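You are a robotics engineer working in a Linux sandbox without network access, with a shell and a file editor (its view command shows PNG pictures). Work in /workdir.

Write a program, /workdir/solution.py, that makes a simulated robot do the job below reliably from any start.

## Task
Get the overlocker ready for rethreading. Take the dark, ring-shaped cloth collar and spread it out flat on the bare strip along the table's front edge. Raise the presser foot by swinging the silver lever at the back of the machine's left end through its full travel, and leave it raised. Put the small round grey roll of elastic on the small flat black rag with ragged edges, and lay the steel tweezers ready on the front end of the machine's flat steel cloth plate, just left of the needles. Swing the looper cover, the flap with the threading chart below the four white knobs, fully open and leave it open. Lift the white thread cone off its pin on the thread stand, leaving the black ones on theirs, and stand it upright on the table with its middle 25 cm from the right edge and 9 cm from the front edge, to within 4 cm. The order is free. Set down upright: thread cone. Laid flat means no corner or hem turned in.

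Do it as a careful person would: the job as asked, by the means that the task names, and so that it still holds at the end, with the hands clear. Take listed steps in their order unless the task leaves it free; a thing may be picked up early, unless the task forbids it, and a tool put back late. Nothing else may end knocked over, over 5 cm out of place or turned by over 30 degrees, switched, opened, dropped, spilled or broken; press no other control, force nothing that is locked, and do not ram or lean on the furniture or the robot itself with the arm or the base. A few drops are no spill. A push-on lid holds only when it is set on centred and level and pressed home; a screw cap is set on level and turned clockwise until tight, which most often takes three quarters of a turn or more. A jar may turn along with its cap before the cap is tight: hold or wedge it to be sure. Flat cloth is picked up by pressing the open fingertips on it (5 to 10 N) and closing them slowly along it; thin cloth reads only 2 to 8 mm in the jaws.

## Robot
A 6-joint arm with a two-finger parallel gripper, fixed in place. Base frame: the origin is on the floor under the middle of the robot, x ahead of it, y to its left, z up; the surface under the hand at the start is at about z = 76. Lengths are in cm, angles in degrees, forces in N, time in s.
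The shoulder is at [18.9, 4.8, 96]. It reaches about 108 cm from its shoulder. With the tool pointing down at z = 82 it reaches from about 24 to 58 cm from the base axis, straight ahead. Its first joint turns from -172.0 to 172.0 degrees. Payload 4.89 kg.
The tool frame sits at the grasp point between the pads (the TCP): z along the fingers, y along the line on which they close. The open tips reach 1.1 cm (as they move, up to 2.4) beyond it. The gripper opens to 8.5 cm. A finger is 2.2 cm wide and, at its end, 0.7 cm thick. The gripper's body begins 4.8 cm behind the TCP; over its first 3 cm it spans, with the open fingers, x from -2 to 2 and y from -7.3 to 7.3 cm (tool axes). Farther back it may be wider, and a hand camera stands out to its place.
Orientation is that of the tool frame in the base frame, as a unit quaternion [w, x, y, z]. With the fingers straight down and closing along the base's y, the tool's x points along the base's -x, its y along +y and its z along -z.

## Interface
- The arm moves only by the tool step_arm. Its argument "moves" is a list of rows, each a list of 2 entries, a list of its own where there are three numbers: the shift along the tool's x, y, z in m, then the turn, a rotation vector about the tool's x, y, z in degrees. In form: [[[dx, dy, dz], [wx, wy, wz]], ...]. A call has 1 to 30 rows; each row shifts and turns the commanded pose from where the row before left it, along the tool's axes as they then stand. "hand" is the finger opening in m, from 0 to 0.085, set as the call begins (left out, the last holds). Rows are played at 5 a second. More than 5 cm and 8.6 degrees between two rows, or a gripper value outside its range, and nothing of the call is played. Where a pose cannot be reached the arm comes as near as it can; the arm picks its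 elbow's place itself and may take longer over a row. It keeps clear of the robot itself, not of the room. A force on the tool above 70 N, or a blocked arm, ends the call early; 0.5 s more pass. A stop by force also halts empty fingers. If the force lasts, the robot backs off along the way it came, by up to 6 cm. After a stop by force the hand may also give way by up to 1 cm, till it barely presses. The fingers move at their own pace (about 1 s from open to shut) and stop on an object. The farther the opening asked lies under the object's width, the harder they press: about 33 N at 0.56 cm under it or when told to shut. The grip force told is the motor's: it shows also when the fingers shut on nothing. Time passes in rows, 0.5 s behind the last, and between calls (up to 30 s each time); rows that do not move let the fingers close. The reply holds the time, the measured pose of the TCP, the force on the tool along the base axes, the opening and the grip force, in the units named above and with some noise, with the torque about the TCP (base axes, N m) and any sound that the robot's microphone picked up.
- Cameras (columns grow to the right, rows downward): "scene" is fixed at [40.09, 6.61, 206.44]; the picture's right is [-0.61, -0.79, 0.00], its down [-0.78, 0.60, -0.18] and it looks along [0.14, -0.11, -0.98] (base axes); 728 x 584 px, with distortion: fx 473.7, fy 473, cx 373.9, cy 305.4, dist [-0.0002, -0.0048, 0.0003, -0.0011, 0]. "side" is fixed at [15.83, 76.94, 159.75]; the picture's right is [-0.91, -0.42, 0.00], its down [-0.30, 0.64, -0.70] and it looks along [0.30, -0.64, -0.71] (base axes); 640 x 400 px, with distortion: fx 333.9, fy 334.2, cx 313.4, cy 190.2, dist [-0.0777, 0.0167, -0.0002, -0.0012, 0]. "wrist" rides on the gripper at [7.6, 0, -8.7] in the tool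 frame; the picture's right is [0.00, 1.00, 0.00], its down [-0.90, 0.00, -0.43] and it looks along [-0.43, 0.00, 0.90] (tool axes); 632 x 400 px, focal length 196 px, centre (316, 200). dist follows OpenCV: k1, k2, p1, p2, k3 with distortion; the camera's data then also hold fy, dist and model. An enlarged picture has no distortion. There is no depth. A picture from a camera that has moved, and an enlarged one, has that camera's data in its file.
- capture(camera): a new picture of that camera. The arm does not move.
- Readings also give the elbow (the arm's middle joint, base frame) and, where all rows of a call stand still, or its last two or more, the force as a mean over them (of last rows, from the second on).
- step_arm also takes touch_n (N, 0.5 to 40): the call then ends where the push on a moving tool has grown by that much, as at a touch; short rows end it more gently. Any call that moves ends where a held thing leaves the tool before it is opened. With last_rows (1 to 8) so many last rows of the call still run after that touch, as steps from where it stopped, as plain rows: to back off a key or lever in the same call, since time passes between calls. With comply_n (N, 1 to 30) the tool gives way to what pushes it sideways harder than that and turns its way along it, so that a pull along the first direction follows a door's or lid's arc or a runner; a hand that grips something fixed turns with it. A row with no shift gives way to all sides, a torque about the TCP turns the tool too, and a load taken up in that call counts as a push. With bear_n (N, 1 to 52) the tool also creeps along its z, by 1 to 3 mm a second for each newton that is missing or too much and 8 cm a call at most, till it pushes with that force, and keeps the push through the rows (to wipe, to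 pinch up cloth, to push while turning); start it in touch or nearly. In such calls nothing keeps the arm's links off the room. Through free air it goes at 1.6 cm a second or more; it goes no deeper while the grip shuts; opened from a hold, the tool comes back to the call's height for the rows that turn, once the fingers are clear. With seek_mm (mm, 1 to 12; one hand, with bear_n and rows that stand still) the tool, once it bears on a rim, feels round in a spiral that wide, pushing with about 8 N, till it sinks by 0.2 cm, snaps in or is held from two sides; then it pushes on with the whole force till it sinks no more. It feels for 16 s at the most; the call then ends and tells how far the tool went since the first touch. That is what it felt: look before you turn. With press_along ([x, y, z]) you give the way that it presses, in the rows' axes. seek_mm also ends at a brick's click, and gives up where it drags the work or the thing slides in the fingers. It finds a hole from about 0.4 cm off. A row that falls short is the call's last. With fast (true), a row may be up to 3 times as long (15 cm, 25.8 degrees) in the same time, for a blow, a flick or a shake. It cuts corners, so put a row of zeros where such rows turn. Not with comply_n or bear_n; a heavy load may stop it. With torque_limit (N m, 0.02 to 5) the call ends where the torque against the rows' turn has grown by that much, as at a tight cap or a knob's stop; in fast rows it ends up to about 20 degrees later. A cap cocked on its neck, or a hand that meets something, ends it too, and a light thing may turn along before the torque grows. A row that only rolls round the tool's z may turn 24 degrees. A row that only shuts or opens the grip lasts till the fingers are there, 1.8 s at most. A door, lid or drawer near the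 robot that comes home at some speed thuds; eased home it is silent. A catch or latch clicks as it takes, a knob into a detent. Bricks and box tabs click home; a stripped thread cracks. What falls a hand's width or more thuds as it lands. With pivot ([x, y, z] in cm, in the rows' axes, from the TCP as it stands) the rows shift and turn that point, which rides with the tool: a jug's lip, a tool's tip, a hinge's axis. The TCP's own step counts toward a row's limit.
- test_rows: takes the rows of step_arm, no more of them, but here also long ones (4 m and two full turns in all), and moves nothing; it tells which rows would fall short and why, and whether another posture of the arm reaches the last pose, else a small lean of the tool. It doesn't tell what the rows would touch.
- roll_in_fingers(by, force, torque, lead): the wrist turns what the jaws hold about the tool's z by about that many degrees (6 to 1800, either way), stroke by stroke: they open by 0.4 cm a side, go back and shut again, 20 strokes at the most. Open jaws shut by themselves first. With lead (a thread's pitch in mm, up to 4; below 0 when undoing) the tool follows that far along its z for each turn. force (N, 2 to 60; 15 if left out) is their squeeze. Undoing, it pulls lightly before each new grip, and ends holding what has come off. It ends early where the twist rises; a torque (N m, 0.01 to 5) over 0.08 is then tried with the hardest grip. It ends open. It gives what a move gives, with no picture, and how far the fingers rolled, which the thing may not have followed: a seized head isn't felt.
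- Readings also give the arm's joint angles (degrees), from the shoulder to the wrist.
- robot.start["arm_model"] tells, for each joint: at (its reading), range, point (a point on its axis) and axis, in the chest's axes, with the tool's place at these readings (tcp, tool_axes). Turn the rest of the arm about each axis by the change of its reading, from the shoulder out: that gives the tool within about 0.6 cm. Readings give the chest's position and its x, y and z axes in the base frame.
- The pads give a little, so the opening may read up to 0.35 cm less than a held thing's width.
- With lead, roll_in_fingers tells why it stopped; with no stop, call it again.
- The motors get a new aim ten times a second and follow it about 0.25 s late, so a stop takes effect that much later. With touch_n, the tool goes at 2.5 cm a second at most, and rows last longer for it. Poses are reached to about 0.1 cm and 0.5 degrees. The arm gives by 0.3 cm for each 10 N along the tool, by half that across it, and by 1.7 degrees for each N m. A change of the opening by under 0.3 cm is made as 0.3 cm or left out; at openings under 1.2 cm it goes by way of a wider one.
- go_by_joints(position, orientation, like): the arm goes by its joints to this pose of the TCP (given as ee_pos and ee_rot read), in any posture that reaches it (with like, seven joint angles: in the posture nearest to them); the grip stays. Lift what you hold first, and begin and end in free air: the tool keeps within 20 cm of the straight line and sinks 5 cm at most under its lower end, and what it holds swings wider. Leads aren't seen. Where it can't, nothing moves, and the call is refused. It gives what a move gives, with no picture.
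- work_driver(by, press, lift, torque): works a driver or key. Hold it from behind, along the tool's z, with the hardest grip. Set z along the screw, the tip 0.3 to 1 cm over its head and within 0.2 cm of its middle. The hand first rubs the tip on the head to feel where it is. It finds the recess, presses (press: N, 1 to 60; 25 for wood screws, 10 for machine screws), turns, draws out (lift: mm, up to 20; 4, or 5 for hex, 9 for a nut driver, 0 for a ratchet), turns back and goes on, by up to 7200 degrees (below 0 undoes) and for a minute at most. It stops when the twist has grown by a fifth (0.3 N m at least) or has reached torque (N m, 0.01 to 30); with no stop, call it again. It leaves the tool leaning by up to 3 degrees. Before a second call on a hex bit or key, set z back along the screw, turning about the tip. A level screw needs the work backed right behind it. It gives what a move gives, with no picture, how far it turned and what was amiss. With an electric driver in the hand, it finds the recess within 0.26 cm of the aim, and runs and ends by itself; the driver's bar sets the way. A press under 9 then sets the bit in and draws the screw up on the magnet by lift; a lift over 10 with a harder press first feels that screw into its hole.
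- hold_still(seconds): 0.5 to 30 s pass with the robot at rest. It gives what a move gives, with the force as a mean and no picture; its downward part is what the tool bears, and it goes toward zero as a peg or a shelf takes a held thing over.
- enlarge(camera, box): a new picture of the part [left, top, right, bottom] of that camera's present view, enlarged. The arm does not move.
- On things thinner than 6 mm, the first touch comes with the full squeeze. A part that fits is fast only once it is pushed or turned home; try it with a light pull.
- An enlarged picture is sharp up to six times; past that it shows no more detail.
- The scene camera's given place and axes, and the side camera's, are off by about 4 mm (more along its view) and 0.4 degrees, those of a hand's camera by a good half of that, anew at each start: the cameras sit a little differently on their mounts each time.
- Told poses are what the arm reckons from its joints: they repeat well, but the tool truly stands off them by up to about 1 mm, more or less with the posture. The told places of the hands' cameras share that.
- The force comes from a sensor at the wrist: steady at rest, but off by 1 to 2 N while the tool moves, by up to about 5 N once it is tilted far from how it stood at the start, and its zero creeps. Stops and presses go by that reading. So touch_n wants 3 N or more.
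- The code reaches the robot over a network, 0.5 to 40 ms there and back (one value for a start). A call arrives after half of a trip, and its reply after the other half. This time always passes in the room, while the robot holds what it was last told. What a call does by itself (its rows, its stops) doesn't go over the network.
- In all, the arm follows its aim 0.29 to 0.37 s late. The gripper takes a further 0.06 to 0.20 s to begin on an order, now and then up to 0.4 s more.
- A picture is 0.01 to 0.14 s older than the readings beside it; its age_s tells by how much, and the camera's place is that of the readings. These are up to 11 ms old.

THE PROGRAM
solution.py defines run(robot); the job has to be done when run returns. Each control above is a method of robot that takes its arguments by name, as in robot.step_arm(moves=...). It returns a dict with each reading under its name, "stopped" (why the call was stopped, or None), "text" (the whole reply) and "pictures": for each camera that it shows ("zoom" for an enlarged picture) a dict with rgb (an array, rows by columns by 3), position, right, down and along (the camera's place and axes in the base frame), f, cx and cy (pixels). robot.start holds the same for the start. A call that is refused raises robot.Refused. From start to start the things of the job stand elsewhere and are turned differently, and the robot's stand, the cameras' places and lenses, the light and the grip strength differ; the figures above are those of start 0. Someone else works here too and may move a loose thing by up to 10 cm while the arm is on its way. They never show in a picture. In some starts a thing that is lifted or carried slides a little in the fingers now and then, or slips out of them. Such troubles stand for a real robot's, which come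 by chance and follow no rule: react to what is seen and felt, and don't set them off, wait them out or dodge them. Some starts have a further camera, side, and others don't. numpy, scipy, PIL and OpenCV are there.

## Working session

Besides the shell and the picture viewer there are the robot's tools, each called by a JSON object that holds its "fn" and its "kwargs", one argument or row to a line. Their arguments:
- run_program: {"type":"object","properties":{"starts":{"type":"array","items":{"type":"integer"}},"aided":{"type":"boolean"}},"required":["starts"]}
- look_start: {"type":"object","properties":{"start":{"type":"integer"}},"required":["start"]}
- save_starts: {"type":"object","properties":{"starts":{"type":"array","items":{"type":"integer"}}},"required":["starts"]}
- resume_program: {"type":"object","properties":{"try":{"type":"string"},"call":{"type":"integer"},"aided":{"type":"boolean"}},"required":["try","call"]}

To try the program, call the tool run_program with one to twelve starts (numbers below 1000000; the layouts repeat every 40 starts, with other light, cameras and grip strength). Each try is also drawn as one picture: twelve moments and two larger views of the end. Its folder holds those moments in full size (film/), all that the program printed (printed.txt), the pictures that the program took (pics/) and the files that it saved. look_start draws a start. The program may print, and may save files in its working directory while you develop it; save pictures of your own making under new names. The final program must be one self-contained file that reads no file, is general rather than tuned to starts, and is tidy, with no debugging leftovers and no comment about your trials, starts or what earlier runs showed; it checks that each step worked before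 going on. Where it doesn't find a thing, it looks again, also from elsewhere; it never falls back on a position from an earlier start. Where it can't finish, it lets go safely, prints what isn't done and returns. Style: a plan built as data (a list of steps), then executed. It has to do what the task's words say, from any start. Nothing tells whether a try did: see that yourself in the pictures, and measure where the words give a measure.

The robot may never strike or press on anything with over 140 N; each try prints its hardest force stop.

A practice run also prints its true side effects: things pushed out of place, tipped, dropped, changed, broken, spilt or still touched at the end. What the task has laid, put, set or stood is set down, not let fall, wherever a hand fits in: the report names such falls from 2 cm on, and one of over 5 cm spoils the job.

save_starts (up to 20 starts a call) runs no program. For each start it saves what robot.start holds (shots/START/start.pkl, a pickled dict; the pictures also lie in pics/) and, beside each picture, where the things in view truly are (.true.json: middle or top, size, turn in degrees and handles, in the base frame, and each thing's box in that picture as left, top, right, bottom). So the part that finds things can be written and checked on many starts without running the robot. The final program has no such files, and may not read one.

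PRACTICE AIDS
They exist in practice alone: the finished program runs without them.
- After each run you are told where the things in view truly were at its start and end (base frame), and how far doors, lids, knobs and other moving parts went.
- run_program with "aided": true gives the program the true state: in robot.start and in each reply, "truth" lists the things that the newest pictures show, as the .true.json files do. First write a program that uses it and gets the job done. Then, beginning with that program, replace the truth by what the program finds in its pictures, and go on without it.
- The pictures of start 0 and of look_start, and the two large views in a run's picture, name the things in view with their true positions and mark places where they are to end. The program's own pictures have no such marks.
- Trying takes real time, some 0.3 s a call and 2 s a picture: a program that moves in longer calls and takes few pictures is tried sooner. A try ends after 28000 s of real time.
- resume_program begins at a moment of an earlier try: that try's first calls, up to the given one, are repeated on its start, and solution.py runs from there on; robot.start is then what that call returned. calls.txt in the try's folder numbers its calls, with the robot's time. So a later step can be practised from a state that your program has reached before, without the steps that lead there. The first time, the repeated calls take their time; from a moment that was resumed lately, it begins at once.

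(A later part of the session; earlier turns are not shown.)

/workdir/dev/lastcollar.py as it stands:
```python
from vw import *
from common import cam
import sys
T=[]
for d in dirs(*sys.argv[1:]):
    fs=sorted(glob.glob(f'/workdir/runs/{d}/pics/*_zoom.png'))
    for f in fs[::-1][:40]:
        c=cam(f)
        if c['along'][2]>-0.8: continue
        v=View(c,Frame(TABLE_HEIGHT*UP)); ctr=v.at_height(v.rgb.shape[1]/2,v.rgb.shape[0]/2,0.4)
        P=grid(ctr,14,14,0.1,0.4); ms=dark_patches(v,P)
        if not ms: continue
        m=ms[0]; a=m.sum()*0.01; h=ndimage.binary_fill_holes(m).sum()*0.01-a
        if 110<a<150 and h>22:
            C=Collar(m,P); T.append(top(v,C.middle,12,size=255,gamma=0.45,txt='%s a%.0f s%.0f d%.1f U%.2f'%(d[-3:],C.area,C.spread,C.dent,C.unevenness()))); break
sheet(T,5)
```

{"fn": "run_program", "kwargs": {
  "starts": [763,767,772,779,781,793,794,795,799,804]
}}

```text
start 763: the program ran to its end; ended at 265 s after 154 calls; force stops 0; side effects: none; picture: runs/070_start763/film.png
truly, at the start (base frame, cm): collar middle [53.1, 36.4, 80.2], its own corners [[50.2, 37.2, 76.1], [54.1, 30.9, 77.1], [59.0, 35.6, 82.6], [54.0, 43.4, 76.3]], 67% lying open; sewing table front top [38.5, 11.7, 76.0], turned -45.0 degrees; foot lifter lever middle [69.4, 48.0, 95.0], turned to -0.0 degrees (shut 0.0, open 40.0); elastic roll middle [59.7, -2.7, 76.6], turned -62.0 degrees; rag middle [83.1, 2.1, 76.2], its own corners [[75.5, 6.8, 76.1], [84.3, -6.0, 76.2], [92.5, 0.8, 76.1], [81.0, 10.2, 76.1]], 100% lying open; tweezers middle [61.1, 7.3, 76.4], turned 121.0 degrees; cloth plate top [58.7, 34.7, 82.5], turned -45.0 degrees; looper cover middle [70.7, 23.6, 84.5], turned to -0.0 degrees (shut 0.0, open 80.0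); part-used thread cone middle [103.0, 7.7, 98.4], turned 15.0 degrees; lamp head middle [61.8, 30.4, 108.6], turned to 0.0 degrees (shut -50.0, open 50.0); left needle tension knob middle [67.6, 25.4, 93.7], turned to 0.0 degrees (shut -120.0, open 120.0); lamp neck middle [76.2, 29.4, 105.2], turned to 0.0 degrees (shut -25.0, open 70.0); right needle tension knob middle [69.9, 23.1, 93.7], turned to 0.0 degrees (shut -120.0, open 120.0); upper looper tension knob middle [72.2, 20.9, 93.7], turned to 0.0 degrees (shut -120.0, open 120.0); lower looper tension knob middle [74.4, 18.6, 93.7], turned to 0.0 degrees (shut -120.0, open 120.0); foot pressure screw middle [68.4, 38.8, 100.6], turned to 0.0 degrees (shut -180.0, open 180.0)
truly, at the end (base frame, cm): collar middle [16.9, 34.8, 76.3], its own corners [[9.8, 37.3, 76.1], [15.1, 26.8, 76.1], [24.4, 33.1, 76.1], [14.6, 45.0, 76.1]], 100% lying open; sewing table front top [38.5, 11.7, 76.0], turned -45.0 degrees; foot lifter lever middle [70.1, 47.3, 92.6], turned to 40.0 degrees (shut 0.0, open 40.0); elastic roll middle [83.2, 2.2, 76.7], turned -62.0 degrees; rag middle [83.2, 1.9, 76.1], its own corners [[75.6, 6.7, 76.1], [84.3, -6.3, 76.1], [92.5, 0.5, 76.1], [81.2, 10.0, 76.1]], 100% lying open; tweezers middle [58.4, 35.1, 82.7], turned -77.0 degrees; cloth plate top [58.7, 34.7, 82.5], turned -45.0 degrees; looper cover middle [65.8, 18.7, 79.2], turned to 80.0 degrees (shut 0.0, open 80.0); part-used thread cone middle [60.7, -16.1, 82.4], turned 32.0 degrees
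truly, parts that move: foot lifter lever turns from 0 (shut) to 40 (open) degrees: -0 at the start, -0 to 40 on the way, 40 at the end; looper cover turns from 0 (shut) to 80 (open) degrees: -0 at the start, -0 to 80 on the way, 80 at the end; lamp head turns from -50 (shut) to 50 (open) degrees: 0 at the start, 0 to 0 on the way, 0 at the end; left needle tension knob turns from -120 (shut) to 120 (open) degrees: 0 at the start, 0 to 0 on the way, 0 at the end; lamp neck turns from -25 (shut) to 70 (open) degrees: 0 at the start, 0 to 0 on the way, 0 at the end; right needle tension knob turns from -120 (shut) to 120 (open) degrees: 0 at the start, 0 to 0 on the way, 0 at the end; upper looper tension knob turns from -120 (shut) to 120 (open) degrees: 0 at the start, 0 to 0 on the way, 0 at the end; lower looper tension knob turns from -120 (shut) to 120 (open) degrees: 0 at the start, 0 to 0 on the way, 0 at the end
lay the tweezers on the cloth plate: Trouble('stopped in row 2: the held thing left the tool; the commanded pose is now the measured one')
All done.

start 767: the program ran to its end; ended at 232 s after 135 calls; force stops 0; side effects: none; picture: runs/070_start767/film.png
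truly, at the start (base frame, cm): collar middle [68.3, 13.1, 80.2], its own corners [[66.8, 15.7, 76.1], [65.1, 8.6, 77.1], [71.8, 8.4, 82.6], [73.8, 17.4, 76.3]], 67% lying open; sewing table front top [40.5, 6.0, 76.0], turned -90.0 degrees; foot lifter lever middle [88.0, 9.8, 95.0], turned to -0.0 degrees (shut 0.0, open 40.0); elastic roll middle [55.0, -13.9, 76.6], turned -14.0 degrees; rag middle [65.2, -32.3, 76.2], its own corners [[63.2, -23.6, 76.1], [60.3, -38.9, 76.2], [70.9, -39.8, 76.1], [69.4, -25.1, 76.1]], 100% lying open; tweezers middle [45.6, -14.3, 76.4], turned 118.0 degrees; cloth plate top [71.0, 8.0, 82.5], turned -90.0 degrees; looper cover middle [71.7, -8.4, 84.5], turned to -0.0 degrees (shut 0.0, open 80.0); part-used thread cone middle [83.2, -42.4, 98.4], turned -30.0 degrees; lamp head middle [70.2, 2.8, 108.6], turned to 0.0 degrees (shut -50.0, open 50.0); lamp neck middle [79.7, -8.2, 105.2], turned to 0.0 degrees (shut -25.0, open 70.0); left needle tension knob middle [70.8, -4.9, 93.7], turned to 0.0 degrees (shut -120.0, open 120.0); right needle tension knob middle [70.8, -8.1, 93.7], turned to 0.0 degrees (shut -120.0, open 120.0); upper looper tension knob middle [70.8, -11.3, 93.7], turned to 0.0 degrees (shut -120.0, open 120.0); machine thread middle [75.8, -23.5, 106.5]; lower looper tension knob middle [70.8, -14.5, 93.7], turned to 0.0 degrees (shut -120.0, open 120.0)
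truly, at the end (base frame, cm): collar middle [41.0, 37.7, 76.3], its own corners [[36.8, 43.6, 76.1], [34.4, 32.1, 76.1], [45.7, 32.2, 76.1], [45.0, 47.7, 76.1]], 100% lying open; sewing table front top [40.5, 6.0, 76.0], turned -90.0 degrees; foot lifter lever middle [88.0, 8.9, 92.6], turned to 40.0 degrees (shut 0.0, open 40.0); elastic roll middle [65.6, -32.4, 76.7], turned -14.0 degrees; rag middle [65.2, -32.8, 76.2], its own corners [[63.1, -24.1, 76.1], [60.3, -39.4, 76.1], [70.9, -40.4, 76.1], [69.4, -25.6, 76.1]], 100% lying open; tweezers middle [71.2, 8.0, 82.9], turned -123.0 degrees; cloth plate top [71.0, 8.0, 82.5], turned -90.0 degrees; looper cover middle [64.8, -8.4, 79.2], turned to 80.0 degrees (shut 0.0, open 80.0); part-used thread cone middle [35.8, -30.2, 82.4], turned -3.0 degrees
truly, parts that move: foot lifter lever turns from 0 (shut) to 40 (open) degrees: -0 at the start, -0 to 40 on the way, 40 at the end; looper cover turns from 0 (shut) to 80 (open) degrees: -0 at the start, -0 to 80 on the way, 80 at the end; lamp head turns from -50 (shut) to 50 (open) degrees: 0 at the start, 0 to 0 on the way, 0 at the end; lamp neck turns from -25 (shut) to 70 (open) degrees: 0 at the start, 0 to 0 on the way, 0 at the end; left needle tension knob turns from -120 (shut) to 120 (open) degrees: 0 at the start, 0 to 0 on the way, 0 at the end; right needle tension knob turns from -120 (shut) to 120 (open) degrees: 0 at the start, 0 to 0 on the way, 0 at the end; upper looper tension knob turns from -120 (shut) to 120 (open) degrees: 0 at the start, 0 to 0 on the way, 0 at the end; lower looper tension knob turns from -120 (shut) to 120 (open) degrees: 0 at the start, 0 to 0 on the way, 0 at the end
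All done.

start 772: the program ran to its end; ended at 598 s after 327 calls; force stops 0; side effects: none; picture: runs/070_start772/film.png
truly, at the start (base frame, cm): collar middle [63.3, 28.1, 80.2], its own corners [[61.8, 30.7, 76.1], [60.2, 23.6, 77.1], [66.8, 23.4, 82.6], [68.8, 32.4, 76.3]], 67% lying open; sewing table front top [35.5, 21.0, 76.0], turned -90.0 degrees; foot lifter lever middle [83.0, 24.8, 95.0], turned to -0.0 degrees (shut 0.0, open 40.0); elastic roll middle [51.7, 5.2, 76.6], turned 167.0 degrees; rag middle [60.3, -17.3, 76.2], its own corners [[58.2, -8.6, 76.1], [55.3, -23.9, 76.2], [65.9, -24.8, 76.1], [64.4, -10.1, 76.1]], 100% lying open; tweezers middle [57.2, 2.6, 76.4], turned -82.0 degrees; cloth plate top [66.0, 23.0, 82.5], turned -90.0 degrees; looper cover middle [66.7, 6.6, 84.5], turned to -0.0 degrees (shut 0.0, open 80.0); part-used thread cone middle [78.2, -27.4, 98.4], turned -30.0 degrees; lamp head middle [65.2, 17.8, 108.6], turned to 0.0 degrees (shut -50.0, open 50.0)
truly, at the end (base frame, cm): collar middle [35.3, 52.9, 76.3], its own corners [[37.6, 46.1, 76.1], [43.0, 56.4, 76.3], [32.2, 59.6, 76.1], [28.6, 44.5, 76.1]], 100% lying open; sewing table front top [35.5, 21.0, 76.0], turned -90.0 degrees; foot lifter lever middle [83.0, 23.9, 92.6], turned to 40.0 degrees (shut 0.0, open 40.0); elastic roll middle [60.3, -17.2, 76.7], turned 167.0 degrees; rag middle [60.3, -17.3, 76.1], its own corners [[58.2, -8.6, 76.1], [55.3, -23.9, 76.2], [66.0, -24.8, 76.1], [64.5, -10.1, 76.1]], 100% lying open; cloth plate top [66.0, 23.0, 82.5], turned -90.0 degrees; looper cover middle [59.8, 6.6, 79.2], turned to 80.0 degrees (shut 0.0, open 80.0); part-used thread cone middle [30.4, -15.8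, 82.4], turned 27.0 degrees
truly, parts that move: foot lifter lever turns from 0 (shut) to 40 (open) degrees: -0 at the start, -0 to 40 on the way, 40 at the end; looper cover turns from 0 (shut) to 80 (open) degrees: -0 at the start, -0 to 80 on the way, 80 at the end; lamp head turns from -50 (shut) to 50 (open) degrees: 0 at the start, 0 to 0 on the way, 0 at the end; foot pressure screw turns from -180 (shut) to 180 (open) degrees: 0 at the start, 0 to 0 on the way, 0 at the end; needle bar slides from 0 (shut) to 20 (open) mm: 0 at the start, 0 to 0 on the way, 0 at the end; left needle tension knob turns from -120 (shut) to 120 (open) degrees: 0 at the start, 0 to 0 on the way, 0 at the end; presser foot slides from 0 (shut) to 8 (open) mm: -0 at the start, -0 to 8 on the way, 8 at the end; right needle tension knob turns from -120 (shut) to 120 (open) degrees: 0 at the start, 0 to 0 on the way, 0 at the end
spread the collar flat on the front strip: Trouble('the fingers closed to 0.00 cm, which is not the thing')
All done.

start 779: the program ran to its end; ended at 355 s after 204 calls; force stops 0; side effects: none; picture: runs/070_start779/film.png
truly, at the start (base frame, cm): collar middle [63.3, -11.9, 80.2], its own corners [[61.8, -9.3, 76.1], [60.1, -16.4, 77.1], [66.8, -16.6, 82.6], [68.8, -7.6, 76.3]], 67% lying open; sewing table front top [35.5, -19.0, 76.0], turned -90.0 degrees; foot lifter lever middle [83.0, -15.2, 95.0], turned to -0.0 degrees (shut 0.0, open 40.0); elastic roll middle [53.8, -37.6, 76.6], turned -90.0 degrees; rag middle [60.2, -57.3, 76.2], its own corners [[58.2, -48.6, 76.1], [55.3, -63.9, 76.2], [65.9, -64.8, 76.1], [64.4, -50.1, 76.1]], 100% lying open; tweezers middle [44.9, -36.8, 76.4], turned 44.0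 degrees; cloth plate top [66.0, -17.0, 82.5], turned -90.0 degrees; looper cover middle [66.7, -33.4, 84.5], turned to -0.0 degrees (shut 0.0, open 80.0); part-used thread cone middle [78.2, -67.4, 98.4], turned -30.0 degrees; lamp head middle [65.2, -22.2, 108.6], turned to 0.0 degrees (shut -50.0, open 50.0); foot pressure screw middle [75.8, -21.0, 100.6], turned to 0.0 degrees (shut -180.0, open 180.0); left needle tension knob middle [65.8, -29.9, 93.7], turned to 0.0 degrees (shut -120.0, open 120.0); lamp neck middle [74.7, -33.2, 105.2], turned to 0.0 degrees (shut -25.0, open 70.0); right needle tension knob middle [65.8, -33.1, 93.7], turned to 0.0 degrees (shut -120.0, open 120.0); needle bar middle [69.1, -21.6, 87.6], slid to 0.0 (shut 0.0, open 2.0); oil plug middle [77.4, -30.5, 99.6], turned -90.0 degrees
truly, at the end (base frame, cm): collar middle [37.4, 12.6, 76.4], its own corners [[30.6, 14.8, 76.2], [35.4, 4.7, 76.1], [44.8, 11.3, 76.1], [35.4, 22.7, 76.1]], 100% lying open; sewing table front top [35.5, -19.0, 76.0], turned -90.0 degrees; foot lifter lever middle [83.0, -16.1, 92.6], turned to 40.0 degrees (shut 0.0, open 40.0); elastic roll middle [60.4, -57.0, 76.7], turned -90.0 degrees; rag middle [60.1, -58.1, 76.1], its own corners [[57.8, -49.5, 76.2], [55.4, -64.9, 76.1], [66.1, -65.5, 76.1], [64.0, -50.8, 76.1]], 100% lying open; tweezers middle [66.0, -16.6, 82.9], turned 57.0 degrees; cloth plate top [66.0, -17.0, 82.5], turned -90.0 degrees; looper cover middle [59.8, -33.4, 79.2], turned to 80.0 degrees (shut 0.0, open 80.0); part-used thread cone middle [30.4, -55.1, 82.4], turned -13.0 degrees
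truly, parts that move: foot lifter lever turns from 0 (shut) to 40 (open) degrees: -0 at the start, -0 to 40 on the way, 40 at the end; looper cover turns from 0 (shut) to 80 (open) degrees: -0 at the start, -0 to 80 on the way, 80 at the end; lamp head turns from -50 (shut) to 50 (open) degrees: 0 at the start, 0 to 0 on the way, 0 at the end; foot pressure screw turns from -180 (shut) to 180 (open) degrees: 0 at the start, 0 to 0 on the way, 0 at the end; left needle tension knob turns from -120 (shut) to 120 (open) degrees: 0 at the start, 0 to 0 on the way, 0 at the end; lamp neck turns from -25 (shut) to 70 (open) degrees: 0 at the start, 0 to 0 on the way, 0 at the end; right needle tension knob turns from -120 (shut) to 120 (open) degrees: 0 at the start, 0 to 0 on the way, 0 at the end; needle bar slides from 0 (shut) to 20 (open) mm: 0 at the start, 0 to 0 on the way, 0 at the end
lay the tweezers on the cloth plate: Trouble('stopped in row 7: the held thing left the tool; the commanded pose is now the measured one')
All done.

start 781: the program ran to its end; ended at 765 s after 413 calls; force stops 0; side effects: none; picture: runs/070_start781/film.png
truly, at the start (base frame, cm): collar middle [63.3, 18.1, 80.2], its own corners [[61.8, 20.7, 76.1], [60.1, 13.6, 77.1], [66.8, 13.4, 82.6], [68.8, 22.5, 76.3]], 67% lying open; sewing table front top [35.5, 11.0, 76.0], turned -90.0 degrees; foot lifter lever middle [83.0, 14.8, 95.0], turned to -0.0 degrees (shut 0.0, open 40.0); elastic roll middle [52.0, -7.3, 76.6], turned 38.0 degrees; rag middle [60.3, -27.3, 76.2], its own corners [[58.2, -18.6, 76.1], [55.4, -33.9, 76.2], [66.0, -34.8, 76.1], [64.4, -20.1, 76.1]], 100% lying open; tweezers middle [41.6, -3.8, 76.4], turned 116.0 degrees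; cloth plate top [66.0, 13.0, 82.5], turned -90.0 degrees; looper cover middle [66.7, -3.3, 84.5], turned to -0.0 degrees (shut 0.0, open 80.0); part-used thread cone middle [78.2, -37.4, 98.4], turned -30.0 degrees; machine thread middle [70.8, -18.5, 106.5]; machine thread middle [74.2, -15.7, 106.5]; needle magnet middle [70.4, -16.5, 98.8], turned -70.0 degrees; lamp button middle [76.7, -15.3, 100.9], slid to -0.0 (shut 0.0, open 0.2); lower looper tension knob middle [65.8, -9.5, 93.7], turned to 0.0 degrees (shut -120.0, open 120.0); machine thread middle [78.0, -9.7, 107.5]; upper looper tension knob middle [65.8, -6.3, 93.7], turned to 0.0 degrees (shut -120.0, open 120.0)
truly, at the end (base frame, cm): collar middle [35.0, 43.3, 76.3], its own corners [[34.2, 50.2, 76.1], [43.6, 43.5, 76.6], [35.2, 36.1, 76.2], [25.4, 48.1, 76.1]], 100% lying open; sewing table front top [35.5, 11.0, 76.0], turned -90.0 degrees; foot lifter lever middle [83.0, 13.9, 92.6], turned to 40.0 degrees (shut 0.0, open 40.0); elastic roll middle [60.5, -27.2, 76.7], turned 38.0 degrees; rag middle [60.2, -27.6, 76.1], its own corners [[57.9, -19.0, 76.1], [55.5, -34.4, 76.2], [66.1, -35.0, 76.1], [64.1, -20.4, 76.1]], 100% lying open; tweezers middle [66.1, 13.4, 82.9], turned -123.0 degrees; cloth plate top [66.0, 13.0, 82.5], turned -90.0 degrees; looper cover middle [59.8, -3.3, 79.2], turned to 80.0 degrees (shut 0.0, open 80.0); part-used thread cone middle [31.4, -24.7, 82.4], turned 12.0 degrees
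truly, parts that move: foot lifter lever turns from 0 (shut) to 40 (open) degrees: -0 at the start, -0 to 40 on the way, 40 at the end; looper cover turns from 0 (shut) to 80 (open) degrees: -0 at the start, -0 to 80 on the way, 80 at the end; lamp button slides from 0 (shut) to 2 (open) mm: -0 at the start, -0 to -0 on the way, -0 at the end; lower looper tension knob turns from -120 (shut) to 120 (open) degrees: 0 at the start, 0 to 0 on the way, 0 at the end; upper looper tension knob turns from -120 (shut) to 120 (open) degrees: 0 at the start, 0 to 0 on the way, 0 at the end; needle bar slides from 0 (shut) to 20 (open) mm: 0 at the start, 0 to 0 on the way, 0 at the end; tweezers arm turns from 0 (shut) to 4 (open) degrees: -0 at the start, -0 to 4.4 on the way, -0 at the end; lamp head turns from -50 (shut) to 50 (open) degrees: 0 at the start, 0 to 0 on the way, 0 at the end
spread the collar flat on the front strip: Trouble('the fingers closed to 0.00 cm, which is not the thing')
spread the collar flat on the front strip: Trouble('the fingers closed to 0.00 cm, which is not the thing')
spread the collar flat on the front strip: Trouble('the fingers closed to 0.00 cm, which is not the thing')
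spread the collar flat on the front strip: Trouble('the fingers closed to 0.00 cm, which is not the thing')
spread the collar flat on the front strip: Trouble('the fingers closed to 0.00 cm, which is not the thing')
lay the tweezers on the cloth plate: Trouble('the fingers closed to 0.00 cm, which is not the thing')
All done.

start 793: the program ran to its end; ended at 237 s after 141 calls; force stops 0; side effects: none; picture: runs/070_start793/film.png
truly, at the start (base frame, cm): collar middle [63.3, 8.1, 80.2], its own corners [[61.8, 10.7, 76.1], [60.1, 3.6, 77.1], [66.8, 3.4, 82.6], [68.8, 12.4, 76.3]], 67% lying open; sewing table front top [35.5, 1.0, 76.0], turned -90.0 degrees; foot lifter lever middle [83.0, 4.8, 95.0], turned to -0.0 degrees (shut 0.0, open 40.0); elastic roll middle [49.8, -18.9, 76.6], turned -177.0 degrees; rag middle [60.2, -37.3, 76.2], its own corners [[58.2, -28.6, 76.1], [55.3, -43.9, 76.2], [65.9, -44.8, 76.1], [64.4, -30.1, 76.1]], 100% lying open; tweezers middle [57.2, -17.4, 76.4], turned -82.0 degrees; cloth plate top [66.0, 3.0, 82.5], turned -90.0 degrees; looper cover middle [66.7, -13.4, 84.5], turned to -0.0 degrees (shut 0.0, open 80.0); part-used thread cone middle [78.2, -47.4, 98.4], turned -30.0 degrees; lamp head middle [65.2, -2.2, 108.6], turned to 0.0 degrees (shut -50.0, open 50.0); lamp neck middle [74.7, -13.2, 105.2], turned to 0.0 degrees (shut -25.0, open 70.0); left needle tension knob middle [65.8, -9.9, 93.7], turned to 0.0 degrees (shut -120.0, open 120.0); machine thread middle [78.0, -19.7, 107.5]; right needle tension knob middle [65.8, -13.1, 93.7], turned to 0.0 degrees (shut -120.0, open 120.0); machine thread middle [80.1, -15.2, 107.5]; foot pressure screw middle [75.8, -1.0,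 100.6], turned to 0.0 degrees (shut -180.0, open 180.0)
truly, at the end (base frame, cm): collar middle [35.8, 28.9, 76.3], its own corners [[31.0, 34.6, 76.3], [29.8, 22.8, 76.1], [41.1, 23.7, 76.1], [39.0, 39.1, 76.1]], 100% lying open; sewing table front top [35.5, 1.0, 76.0], turned -90.0 degrees; foot lifter lever middle [83.0, 3.9, 92.6], turned to 40.0 degrees (shut 0.0, open 40.0); elastic roll middle [60.4, -37.2, 76.7], turned -177.0 degrees; rag middle [60.1, -37.5, 76.1], its own corners [[58.0, -28.8, 76.1], [55.2, -44.1, 76.2], [65.8, -45.0, 76.1], [64.2, -30.3, 76.1]], 100% lying open; tweezers middle [66.3, 3.4, 82.9], turned -122.0 degrees; cloth plate top [66.0, 3.0, 82.5], turned -90.0 degrees; looper cover middle [59.8, -13.4, 79.2], turned to 80.0 degrees (shut 0.0, open 80.0); part-used thread cone middle [30.2, -36.0, 82.4], turned -1.0 degrees
truly, parts that move: foot lifter lever turns from 0 (shut) to 40 (open) degrees: -0 at the start, -0 to 40 on the way, 40 at the end; looper cover turns from 0 (shut) to 80 (open) degrees: -0 at the start, -0 to 80 on the way, 80 at the end; lamp head turns from -50 (shut) to 50 (open) degrees: 0 at the start, 0 to 0 on the way, 0 at the end; lamp neck turns from -25 (shut) to 70 (open) degrees: 0 at the start, 0 to 0 on the way, 0 at the end; left needle tension knob turns from -120 (shut) to 120 (open) degrees: 0 at the start, 0 to 0 on the way, 0 at the end; right needle tension knob turns from -120 (shut) to 120 (open) degrees: 0 at the start, 0 to 0 on the way, 0 at the end; foot pressure screw turns from -180 (shut) to 180 (open) degrees: 0 at the start, 0 to 0 on the way, 0 at the end; upper looper tension knob turns from -120 (shut) to 120 (open) degrees: 0 at the start, 0 to 0 on the way, 0 at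 the end
All done.

start 794: the program ran to its end; ended at 476 s after 267 calls; force stops 0; side effects: none; picture: runs/070_start794/film.png
truly, at the start (base frame, cm): collar middle [68.3, 3.1, 80.2], its own corners [[66.8, 5.7, 76.1], [65.1, -1.4, 77.1], [71.8, -1.6, 82.6], [73.8, 7.4, 76.3]], 67% lying open; sewing table front top [40.5, -4.0, 76.0], turned -90.0 degrees; foot lifter lever middle [88.0, -0.2, 95.0], turned to -0.0 degrees (shut 0.0, open 40.0); elastic roll middle [50.2, -17.0, 76.6], turned 117.0 degrees; rag middle [65.2, -42.3, 76.2], its own corners [[63.2, -33.6, 76.1], [60.3, -48.9, 76.2], [70.9, -49.8, 76.1], [69.4, -35.1, 76.1]], 100% lying open; tweezers middle [62.2, -22.4, 76.4], turned -82.0 degrees; cloth plate top [71.0, -2.0, 82.5], turned -90.0 degrees; looper cover middle [71.7, -18.4, 84.5], turned to -0.0 degrees (shut 0.0, open 80.0); part-used thread cone middle [83.2, -52.4, 98.4], turned -30.0 degrees; lamp head middle [70.2, -7.2, 108.6], turned to 0.0 degrees (shut -50.0, open 50.0); machine thread middle [75.8, -33.5, 106.5]; lower looper tension knob middle [70.8, -24.5, 93.7], turned to 0.0 degrees (shut -120.0, open 120.0); upper looper tension knob middle [70.8, -21.3, 93.7], turned to 0.0 degrees (shut -120.0, open 120.0); right needle tension knob middle [70.8, -18.1, 93.7], turned to 0.0 degrees (shut -120.0, open 120.0); machine thread middle [79.2, -30.7, 106.5]; left needle tension knob middle [70.8, -14.9, 93.7], turned to 0.0 degrees (shut -120.0, open 120.0)
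truly, at the end (base frame, cm): collar middle [40.5, 27.5, 76.2], its own corners [[35.7, 33.2, 76.1], [34.8, 21.8, 77.1], [46.0, 22.2, 76.1], [43.9, 37.5, 76.1]], 100% lying open; sewing table front top [40.5, -4.0, 76.0], turned -90.0 degrees; foot lifter lever middle [88.0, -1.1, 92.6], turned to 40.0 degrees (shut 0.0, open 40.0); elastic roll middle [65.3, -42.3, 76.7], turned 119.0 degrees; rag middle [65.2, -42.3, 76.1], its own corners [[63.2, -33.6, 76.1], [60.3, -48.9, 76.2], [70.9, -49.8, 76.1], [69.4, -35.1, 76.1]], 100% lying open; tweezers middle [71.4, -1.6, 82.9], turned -122.0 degrees; cloth plate top [71.0, -2.0, 82.5], turned -90.0 degrees; looper cover middle [64.8, -18.4, 79.2], turned to 80.0 degrees (shut 0.0, open 80.0); part-used thread cone middle [35.8, -40.3, 82.4], turned -11.0 degrees
truly, parts that move: foot lifter lever turns from 0 (shut) to 40 (open) degrees: -0 at the start, -0 to 40 on the way, 40 at the end; looper cover turns from 0 (shut) to 80 (open) degrees: -0 at the start, -0 to 80 on the way, 80 at the end; lamp head turns from -50 (shut) to 50 (open) degrees: 0 at the start, 0 to 0 on the way, 0 at the end; lower looper tension knob turns from -120 (shut) to 120 (open) degrees: 0 at the start, 0 to 0 on the way, 0 at the end; upper looper tension knob turns from -120 (shut) to 120 (open) degrees: 0 at the start, 0 to 0 on the way, 0 at the end; right needle tension knob turns from -120 (shut) to 120 (open) degrees: 0 at the start, 0 to 0 on the way, 0 at the end; left needle tension knob turns from -120 (shut) to 120 (open) degrees: 0 at the start, 0 to 0 on the way, 0 at the end; needle bar slides from 0 (shut) to 20 (open) mm: 0 at the start, 0 to 0 on the way, 0 at the end
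put the roll of elastic on the rag: Trouble('the fingers closed to 0.00 cm, which is not the thing')
spread the collar flat on the front strip: Trouble('the fingers closed to 0.00 cm, which is not the thing')
All done.

start 795: the program ran to its end; ended at 900 s after 496 calls; force stops 0; side effects: none; picture: runs/070_start795/film.png
truly, at the start (base frame, cm): collar middle [63.3, -21.9, 80.2], its own corners [[61.8, -19.3, 76.1], [60.1, -26.4, 77.1], [66.8, -26.6, 82.6], [68.8, -17.6, 76.3]], 67% lying open; sewing table front top [35.5, -29.0, 76.0], turned -90.0 degrees; foot lifter lever middle [83.0, -25.2, 95.0], turned to -0.0 degrees (shut 0.0, open 40.0); elastic roll middle [43.7, -49.5, 76.6], turned -17.0 degrees; rag middle [60.2, -67.3, 76.2], its own corners [[58.2, -58.6, 76.1], [55.3, -73.9, 76.2], [65.9, -74.8, 76.1], [64.4, -60.1, 76.1]], 100% lying open; tweezers middle [52.9, -51.6, 76.4], turned -117.0 degrees; cloth plate top [66.0, -27.0, 82.5], turned -90.0 degrees; looper cover middle [66.7, -43.4, 84.5], turned to -0.0 degrees (shut 0.0, open 80.0); part-used thread cone middle [78.2, -77.4, 98.4], turned -30.0 degrees; lamp head middle [65.2, -32.2, 108.6], turned to 0.0 degrees (shut -50.0, open 50.0); foot pressure screw middle [75.8, -31.0, 100.6], turned to 0.0 degrees (shut -180.0, open 180.0); lamp neck middle [74.7, -43.2, 105.2], turned to 0.0 degrees (shut -25.0, open 70.0); left needle tension knob middle [65.8, -39.9, 93.7], turned to 0.0 degrees (shut -120.0, open 120.0); right needle tension knob middle [65.8, -43.1, 93.7], turned to 0.0 degrees (shut -120.0, open 120.0); upper looper tension knob middle [65.8, -46.3, 93.7], turned to 0.0 degrees (shut -120.0, open 120.0); oil plug middle [77.4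, -40.5, 99.6], turned -90.0 degrees
truly, at the end (base frame, cm): collar middle [35.2, 0.0, 76.3], its own corners [[41.5, 3.9, 76.1], [39.0, -7.2, 76.9], [28.4, -3.2, 76.1], [35.3, 10.6, 76.1]], 100% lying open; sewing table front top [35.5, -29.0, 76.0], turned -90.0 degrees; foot lifter lever middle [83.0, -26.1, 92.6], turned to 40.0 degrees (shut 0.0, open 40.0); elastic roll middle [60.4, -67.2, 76.7], turned -17.0 degrees; rag middle [60.0, -67.8, 76.1], its own corners [[58.0, -59.1, 76.1], [55.0, -74.4, 76.1], [65.6, -75.4, 76.1], [64.2, -60.7, 76.1]], 100% lying open; tweezers middle [66.1, -26.8, 82.9], turned -122.0 degrees; cloth plate top [66.0, -27.0, 82.5], turned -90.0 degrees; looper cover middle [59.8, -43.4, 79.2], turned to 80.0 degrees (shut 0.0, open 80.0); part-used thread cone middle [30.8, -66.1, 82.4], turned 13.0 degrees
truly, parts that move: foot lifter lever turns from 0 (shut) to 40 (open) degrees: -0 at the start, -0 to 40 on the way, 40 at the end; looper cover turns from 0 (shut) to 80 (open) degrees: -0 at the start, -0 to 80 on the way, 80 at the end; lamp head turns from -50 (shut) to 50 (open) degrees: 0 at the start, 0 to 0 on the way, 0 at the end; foot pressure screw turns from -180 (shut) to 180 (open) degrees: 0 at the start, 0 to 0 on the way, 0 at the end; lamp neck turns from -25 (shut) to 70 (open) degrees: 0 at the start, 0 to 0 on the way, 0 at the end; left needle tension knob turns from -120 (shut) to 120 (open) degrees: 0 at the start, 0 to 0 on the way, 0 at the end; right needle tension knob turns from -120 (shut) to 120 (open) degrees: 0 at the start, 0 to 0 on the way, 0 at the end; upper looper tension knob turns from -120 (shut) to 120 (open) degrees: 0 at the start, 0 to 0 on the way, 0 at the end
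spread the collar flat on the front strip: Trouble('the fingers closed to 0.00 cm, which is not the thing')
spread the collar flat on the front strip: Trouble('the fingers closed to 0.00 cm, which is not the thing')
spread the collar flat on the front strip: Trouble('stopped in row 9: the held thing left the tool; the commanded pose is now the measured one')
spread the collar flat on the front strip: Trouble('the fingers closed to 0.08 cm, which is not the thing')
spread the collar flat on the front strip: Trouble('stopped in row 5: the held thing left the tool; the commanded pose is now the measured one')
spread the collar flat on the front strip: Trouble('the fingers closed to 0.00 cm, which is not the thing')
All done.

start 799: the program ran to its end; ended at 235 s after 134 calls; force stops 0; side effects: none; picture: runs/070_start799/film.png
truly, at the start (base frame, cm): collar middle [68.3, -6.9, 80.2], its own corners [[66.8, -4.3, 76.1], [65.1, -11.4, 77.1], [71.8, -11.6, 82.6], [73.8, -2.6, 76.3]], 67% lying open; sewing table front top [40.5, -14.0, 76.0], turned -90.0 degrees; foot lifter lever middle [88.0, -10.2, 95.0], turned to -0.0 degrees (shut 0.0, open 40.0); elastic roll middle [49.8, -31.0, 76.6], turned 97.0 degrees; rag middle [65.2, -52.3, 76.2], its own corners [[63.2, -43.6, 76.1], [60.3, -58.9, 76.2], [70.9, -59.8, 76.1], [69.4, -45.1, 76.1]], 100% lying open; tweezers middle [62.2, -32.4, 76.4], turned -82.0 degrees; cloth plate top [71.0, -12.0, 82.5], turned -90.0 degrees; looper cover middle [71.7, -28.4, 84.5], turned to -0.0 degrees (shut 0.0, open 80.0); part-used thread cone middle [83.2, -62.4, 98.4], turned -30.0 degrees
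truly, at the end (base frame, cm): collar middle [40.5, 17.5, 76.3], its own corners [[36.5, 23.7, 76.1], [34.0, 12.2, 76.1], [45.4, 11.8, 76.1], [44.9, 27.3, 76.1]], 100% lying open; sewing table front top [40.5, -14.0, 76.0], turned -90.0 degrees; foot lifter lever middle [88.0, -11.1, 92.6], turned to 40.0 degrees (shut 0.0, open 40.0); elastic roll middle [65.3, -52.1, 76.7], turned 96.0 degrees; rag middle [65.2, -52.2, 76.1], its own corners [[63.2, -43.6, 76.1], [60.3, -58.9, 76.2], [70.9, -59.8, 76.1], [69.4, -45.1, 76.1]], 100% lying open; tweezers middle [71.3, -11.8, 82.9], turned -120.0 degrees; cloth plate top [71.0, -12.0, 82.5], turned -90.0 degrees; looper cover middle [64.8, -28.4, 79.2], turned to 80.0 degrees (shut 0.0, open 80.0); part-used thread cone middle [35.7, -50.0, 82.4], turned -18.0 degrees
truly, parts that move: foot lifter lever turns from 0 (shut) to 40 (open) degrees: -0 at the start, -0 to 40 on the way, 40 at the end; looper cover turns from 0 (shut) to 80 (open) degrees: -0 at the start, -0 to 80 on the way, 80 at the end; lamp head turns from -50 (shut) to 50 (open) degrees: 0 at the start, 0 to 0 on the way, 0 at the end; lower looper tension knob turns from -120 (shut) to 120 (open) degrees: 0 at the start, 0 to 0 on the way, 0 at the end; upper looper tension knob turns from -120 (shut) to 120 (open) degrees: 0 at the start, 0 to 0 on the way, 0 at the end; right needle tension knob turns from -120 (shut) to 120 (open) degrees: 0 at the start, 0 to 0 on the way, 0 at the end; needle bar slides from 0 (shut) to 20 (open) mm: 0 at the start, 0 to 0 on the way, 0 at the end; left needle tension knob turns from -120 (shut) to 120 (open) degrees: 0 at the start, 0 to 0 on the way, 0 at the end
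All done.

start 804: the program ran to its end; ended at 795 s after 434 calls; force stops 0; side effects: none; picture: runs/070_start804/film.png
truly, at the start (base frame, cm): collar middle [31.9, 57.6, 80.2], its own corners [[29.0, 58.3, 76.1], [32.9, 52.1, 77.1], [37.8, 56.8, 82.6], [32.8, 64.5, 76.3]], 67% lying open; sewing table front top [17.3, 32.9, 76.0], turned -45.0 degrees; foot lifter lever middle [48.2, 69.1, 95.0], turned to -0.0 degrees (shut 0.0, open 40.0); elastic roll middle [47.3, 29.6, 76.6], turned -126.0 degrees; rag middle [61.9, 23.3, 76.2], its own corners [[54.3, 28.0, 76.1], [63.1, 15.2, 76.2], [71.3, 22.0, 76.1], [59.8, 31.4, 76.1]], 100% lying open; tweezers middle [39.1, 22.3, 76.4], turned 28.0 degrees; cloth plate top [37.5, 55.9, 82.5], turned -45.0 degrees; looper cover middle [49.5, 44.8, 84.5], turned to -0.0 degrees (shut 0.0, open 80.0); part-used thread cone middle [81.7, 28.9, 98.4], turned 15.0 degrees; lamp head middle [40.6, 51.6, 108.6], turned to 0.0 degrees (shut -50.0, open 50.0); machine thread middle [63.1, 36.9, 106.5]; machine thread middle [63.6, 41.4, 106.5]; lower looper tension knob middle [53.2, 39.8, 93.7], turned to 0.0 degrees (shut -120.0, open 120.0); lamp neck middle [55.0, 50.6, 105.2], turned to 0.0 degrees (shut -25.0, open 70.0); upper looper tension knob middle [51.0, 42.1, 93.7], turned to 0.0 degrees (shut -120.0, open 120.0); needle magnet middle [61.4, 38.1, 98.8], turned -25.0 degrees
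truly, at the end (base frame, cm): collar middle [-2.2, 54.8, 76.3], its own corners [[-9.7, 55.5, 76.2], [-2.3, 46.3, 76.1], [5.3, 54.8, 76.1], [-7.0, 64.2, 76.1]], 100% lying open; sewing table front top [17.3, 32.9, 76.0], turned -45.0 degrees; foot lifter lever middle [48.9, 68.5, 92.6], turned to 40.0 degrees (shut 0.0, open 40.0); elastic roll middle [61.8, 23.5, 76.7], turned -126.0 degrees; rag middle [62.2, 23.0, 76.1], its own corners [[54.7, 27.7, 76.2], [63.4, 14.8, 76.1], [71.6, 21.6, 76.1], [60.2, 31.0, 76.1]], 100% lying open; tweezers middle [37.4, 56.5, 82.9], turned -77.0 degrees; cloth plate top [37.5, 55.9, 82.5], turned -45.0 degrees; looper cover middle [44.6, 39.9, 79.2], turned to 80.0 degrees (shut 0.0, open 80.0); part-used thread cone middle [39.6, 3.6, 82.4], turned 54.0 degrees
truly, parts that move: foot lifter lever turns from 0 (shut) to 40 (open) degrees: -0 at the start, -0 to 40 on the way, 40 at the end; looper cover turns from 0 (shut) to 80 (open) degrees: -0 at the start, -0 to 80 on the way, 80 at the end; lamp head turns from -50 (shut) to 50 (open) degrees: 0 at the start, 0 to 0 on the way, 0 at the end; lower looper tension knob turns from -120 (shut) to 120 (open) degrees: 0 at the start, 0 to 0 on the way, 0 at the end; lamp neck turns from -25 (shut) to 70 (open) degrees: 0 at the start, 0 to 0 on the way, 0 at the end; upper looper tension knob turns from -120 (shut) to 120 (open) degrees: 0 at the start, 0 to 0 on the way, 0 at the end; right needle tension knob turns from -120 (shut) to 120 (open) degrees: 0 at the start, 0 to 0 on the way, 0 at the end; lamp button slides from 0 (shut) to 2 (open) mm: -0 at the start, -0 to -0 on the way, -0 at the end
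spread the collar flat on the front strip: Trouble('the fingers closed to 0.00 cm, which is not the thing')
spread the collar flat on the front strip: Trouble('the fingers closed to 0.00 cm, which is not the thing')
stand the white cone on the table: Trouble('stopped in row 6: the held thing left the tool; the commanded pose is now the measured one')
All done.
```

```bash
cd /workdir/dev && cmp final_b.py ../solution.py && echo same; python lastcollar.py 070; ls -la m.png
```

```text
same
-rw-r--r-- 1 agent agent 703287 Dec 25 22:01 m.png
```

View /workdir/dev/m.png

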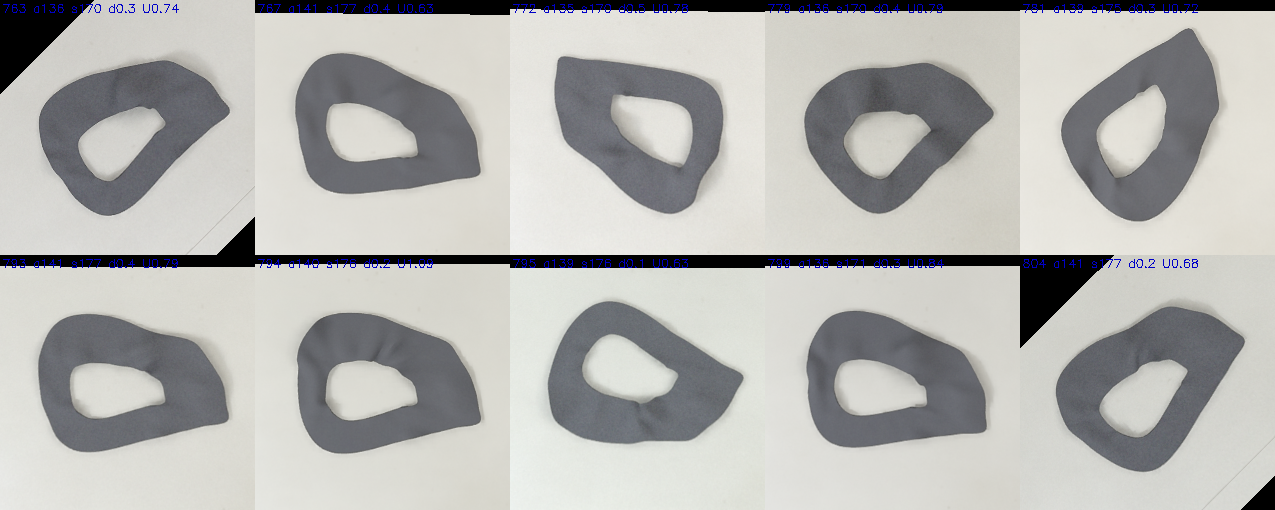

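```bash
cd /workdir/dev && cat zs.py | head -40; ls -d ../*070* ../*/070* 2>/dev/null; 
```

```text
import sys,glob,cv2,numpy as np
from logs import sheet
d=sys.argv[1]; a,b=int(sys.argv[2]),int(sys.argv[3]); w=int(sys.argv[4]) if len(sys.argv)>4 else 316
fs=sorted(glob.glob(f'/workdir/runs/{d}/pics/*_zoom.png'))
T=[]
for f in fs[a:b]:
    im=cv2.imread(f); h=int(w*400/632); s=min(w/im.shape[1],h/im.shape[0]); im=cv2.resize(im,None,fx=s,fy=s,interpolation=cv2.INTER_AREA); o=np.zeros((h,w,3),np.uint8); o[:im.shape[0],:im.shape[1]]=im[:h,:w]
    cv2.putText(o,f.split('/')[-1][:3],(2,12),0,0.45,(0,0,255),1); T.append(o)
sheet(T,1280//w); print(len(fs))
../runs/070_start763
../runs/070_start767
../runs/070_start772
../runs/070_start779
../runs/070_start781
../runs/070_start793
../runs/070_start794
../runs/070_start795
../runs/070_start799
../runs/070_start804
```

```bash
cd /workdir/dev && python zs.py 070_start772 -9 -1 424; cp m.png m772.png; python zs.py 070_start763 -9 -1 424; cp m.png m763.png
```

```text
53
32
```

View /workdir/dev/m772.png

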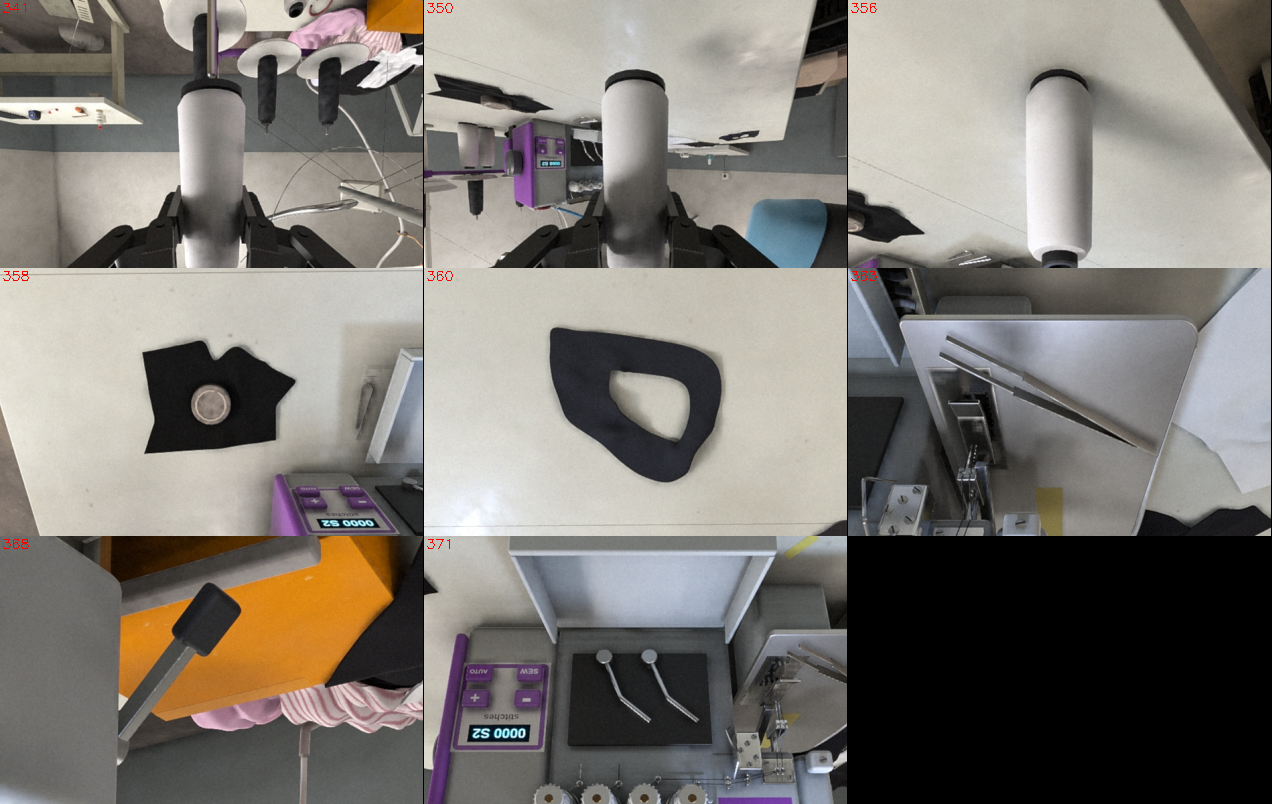

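View /workdir/dev/m763.png

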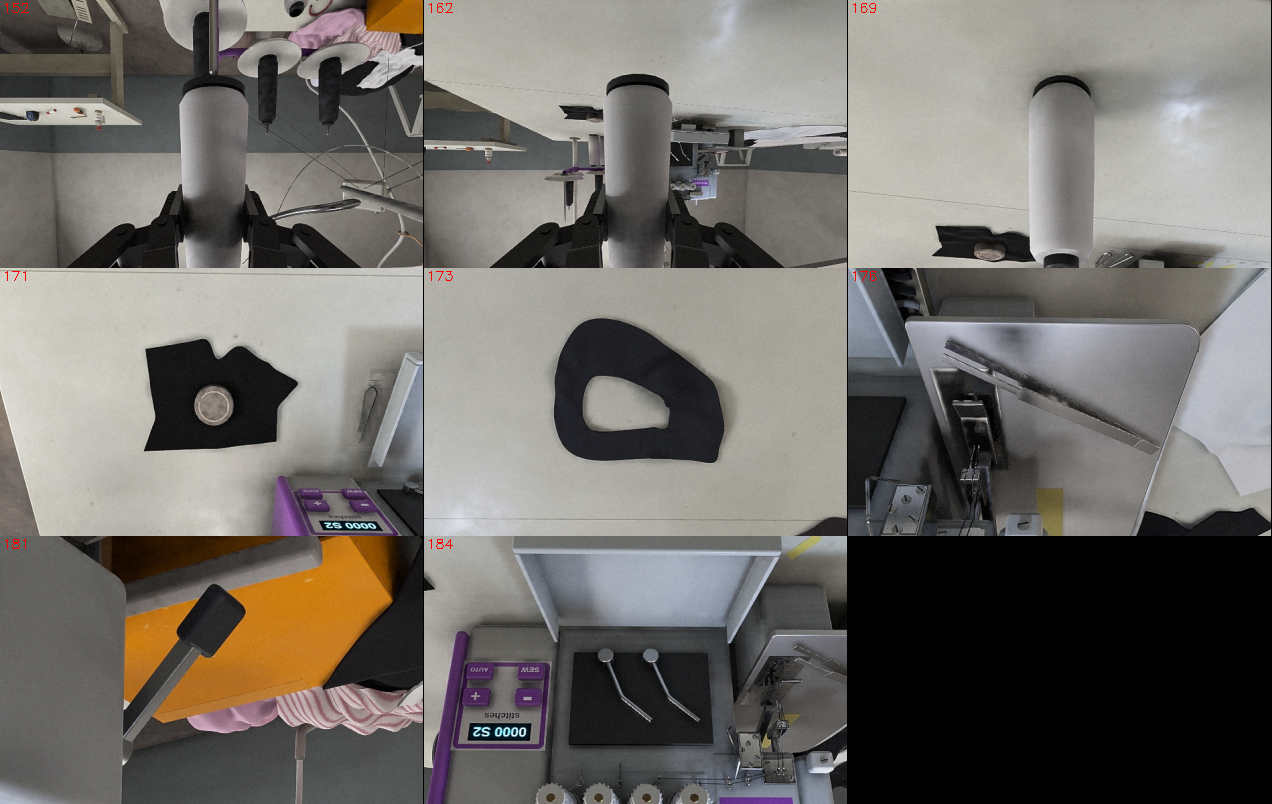

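```bash
cd /workdir/runs; for d in 070_start804 070_start763 070_start779 070_start795; do echo "== $d"; cat $d/printed.txt | cut -c1-260 | tail -25; done; ls 070_start804; grep -n -i "left the\|slip\|thud\|leav" 070_start804/calls.txt | head
```

```text
== 070_start804
spread the collar flat on the front strip: Trouble('the fingers closed to 0.00 cm, which is not the thing')
spread the collar flat on the front strip: Trouble('the fingers closed to 0.00 cm, which is not the thing')
stand the white cone on the table: Trouble('stopped in row 6: the held thing left the tool; the commanded pose is now the measured one')
All done.
== 070_start763
lay the tweezers on the cloth plate: Trouble('stopped in row 2: the held thing left the tool; the commanded pose is now the measured one')
All done.
== 070_start779
lay the tweezers on the cloth plate: Trouble('stopped in row 7: the held thing left the tool; the commanded pose is now the measured one')
All done.
== 070_start795
spread the collar flat on the front strip: Trouble('the fingers closed to 0.00 cm, which is not the thing')
spread the collar flat on the front strip: Trouble('the fingers closed to 0.00 cm, which is not the thing')
spread the collar flat on the front strip: Trouble('stopped in row 9: the held thing left the tool; the commanded pose is now the measured one')
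spread the collar flat on the front strip: Trouble('the fingers closed to 0.08 cm, which is not the thing')
spread the collar flat on the front strip: Trouble('stopped in row 5: the held thing left the tool; the commanded pose is now the measured one')
spread the collar flat on the front strip: Trouble('the fingers closed to 0.00 cm, which is not the thing')
All done.
calls.txt
film
film.png
pics
printed.txt
solution.py
```

```bash
cd /workdir/dev && python zs.py 070_start804 -21 -5 316
```

```text
70
```

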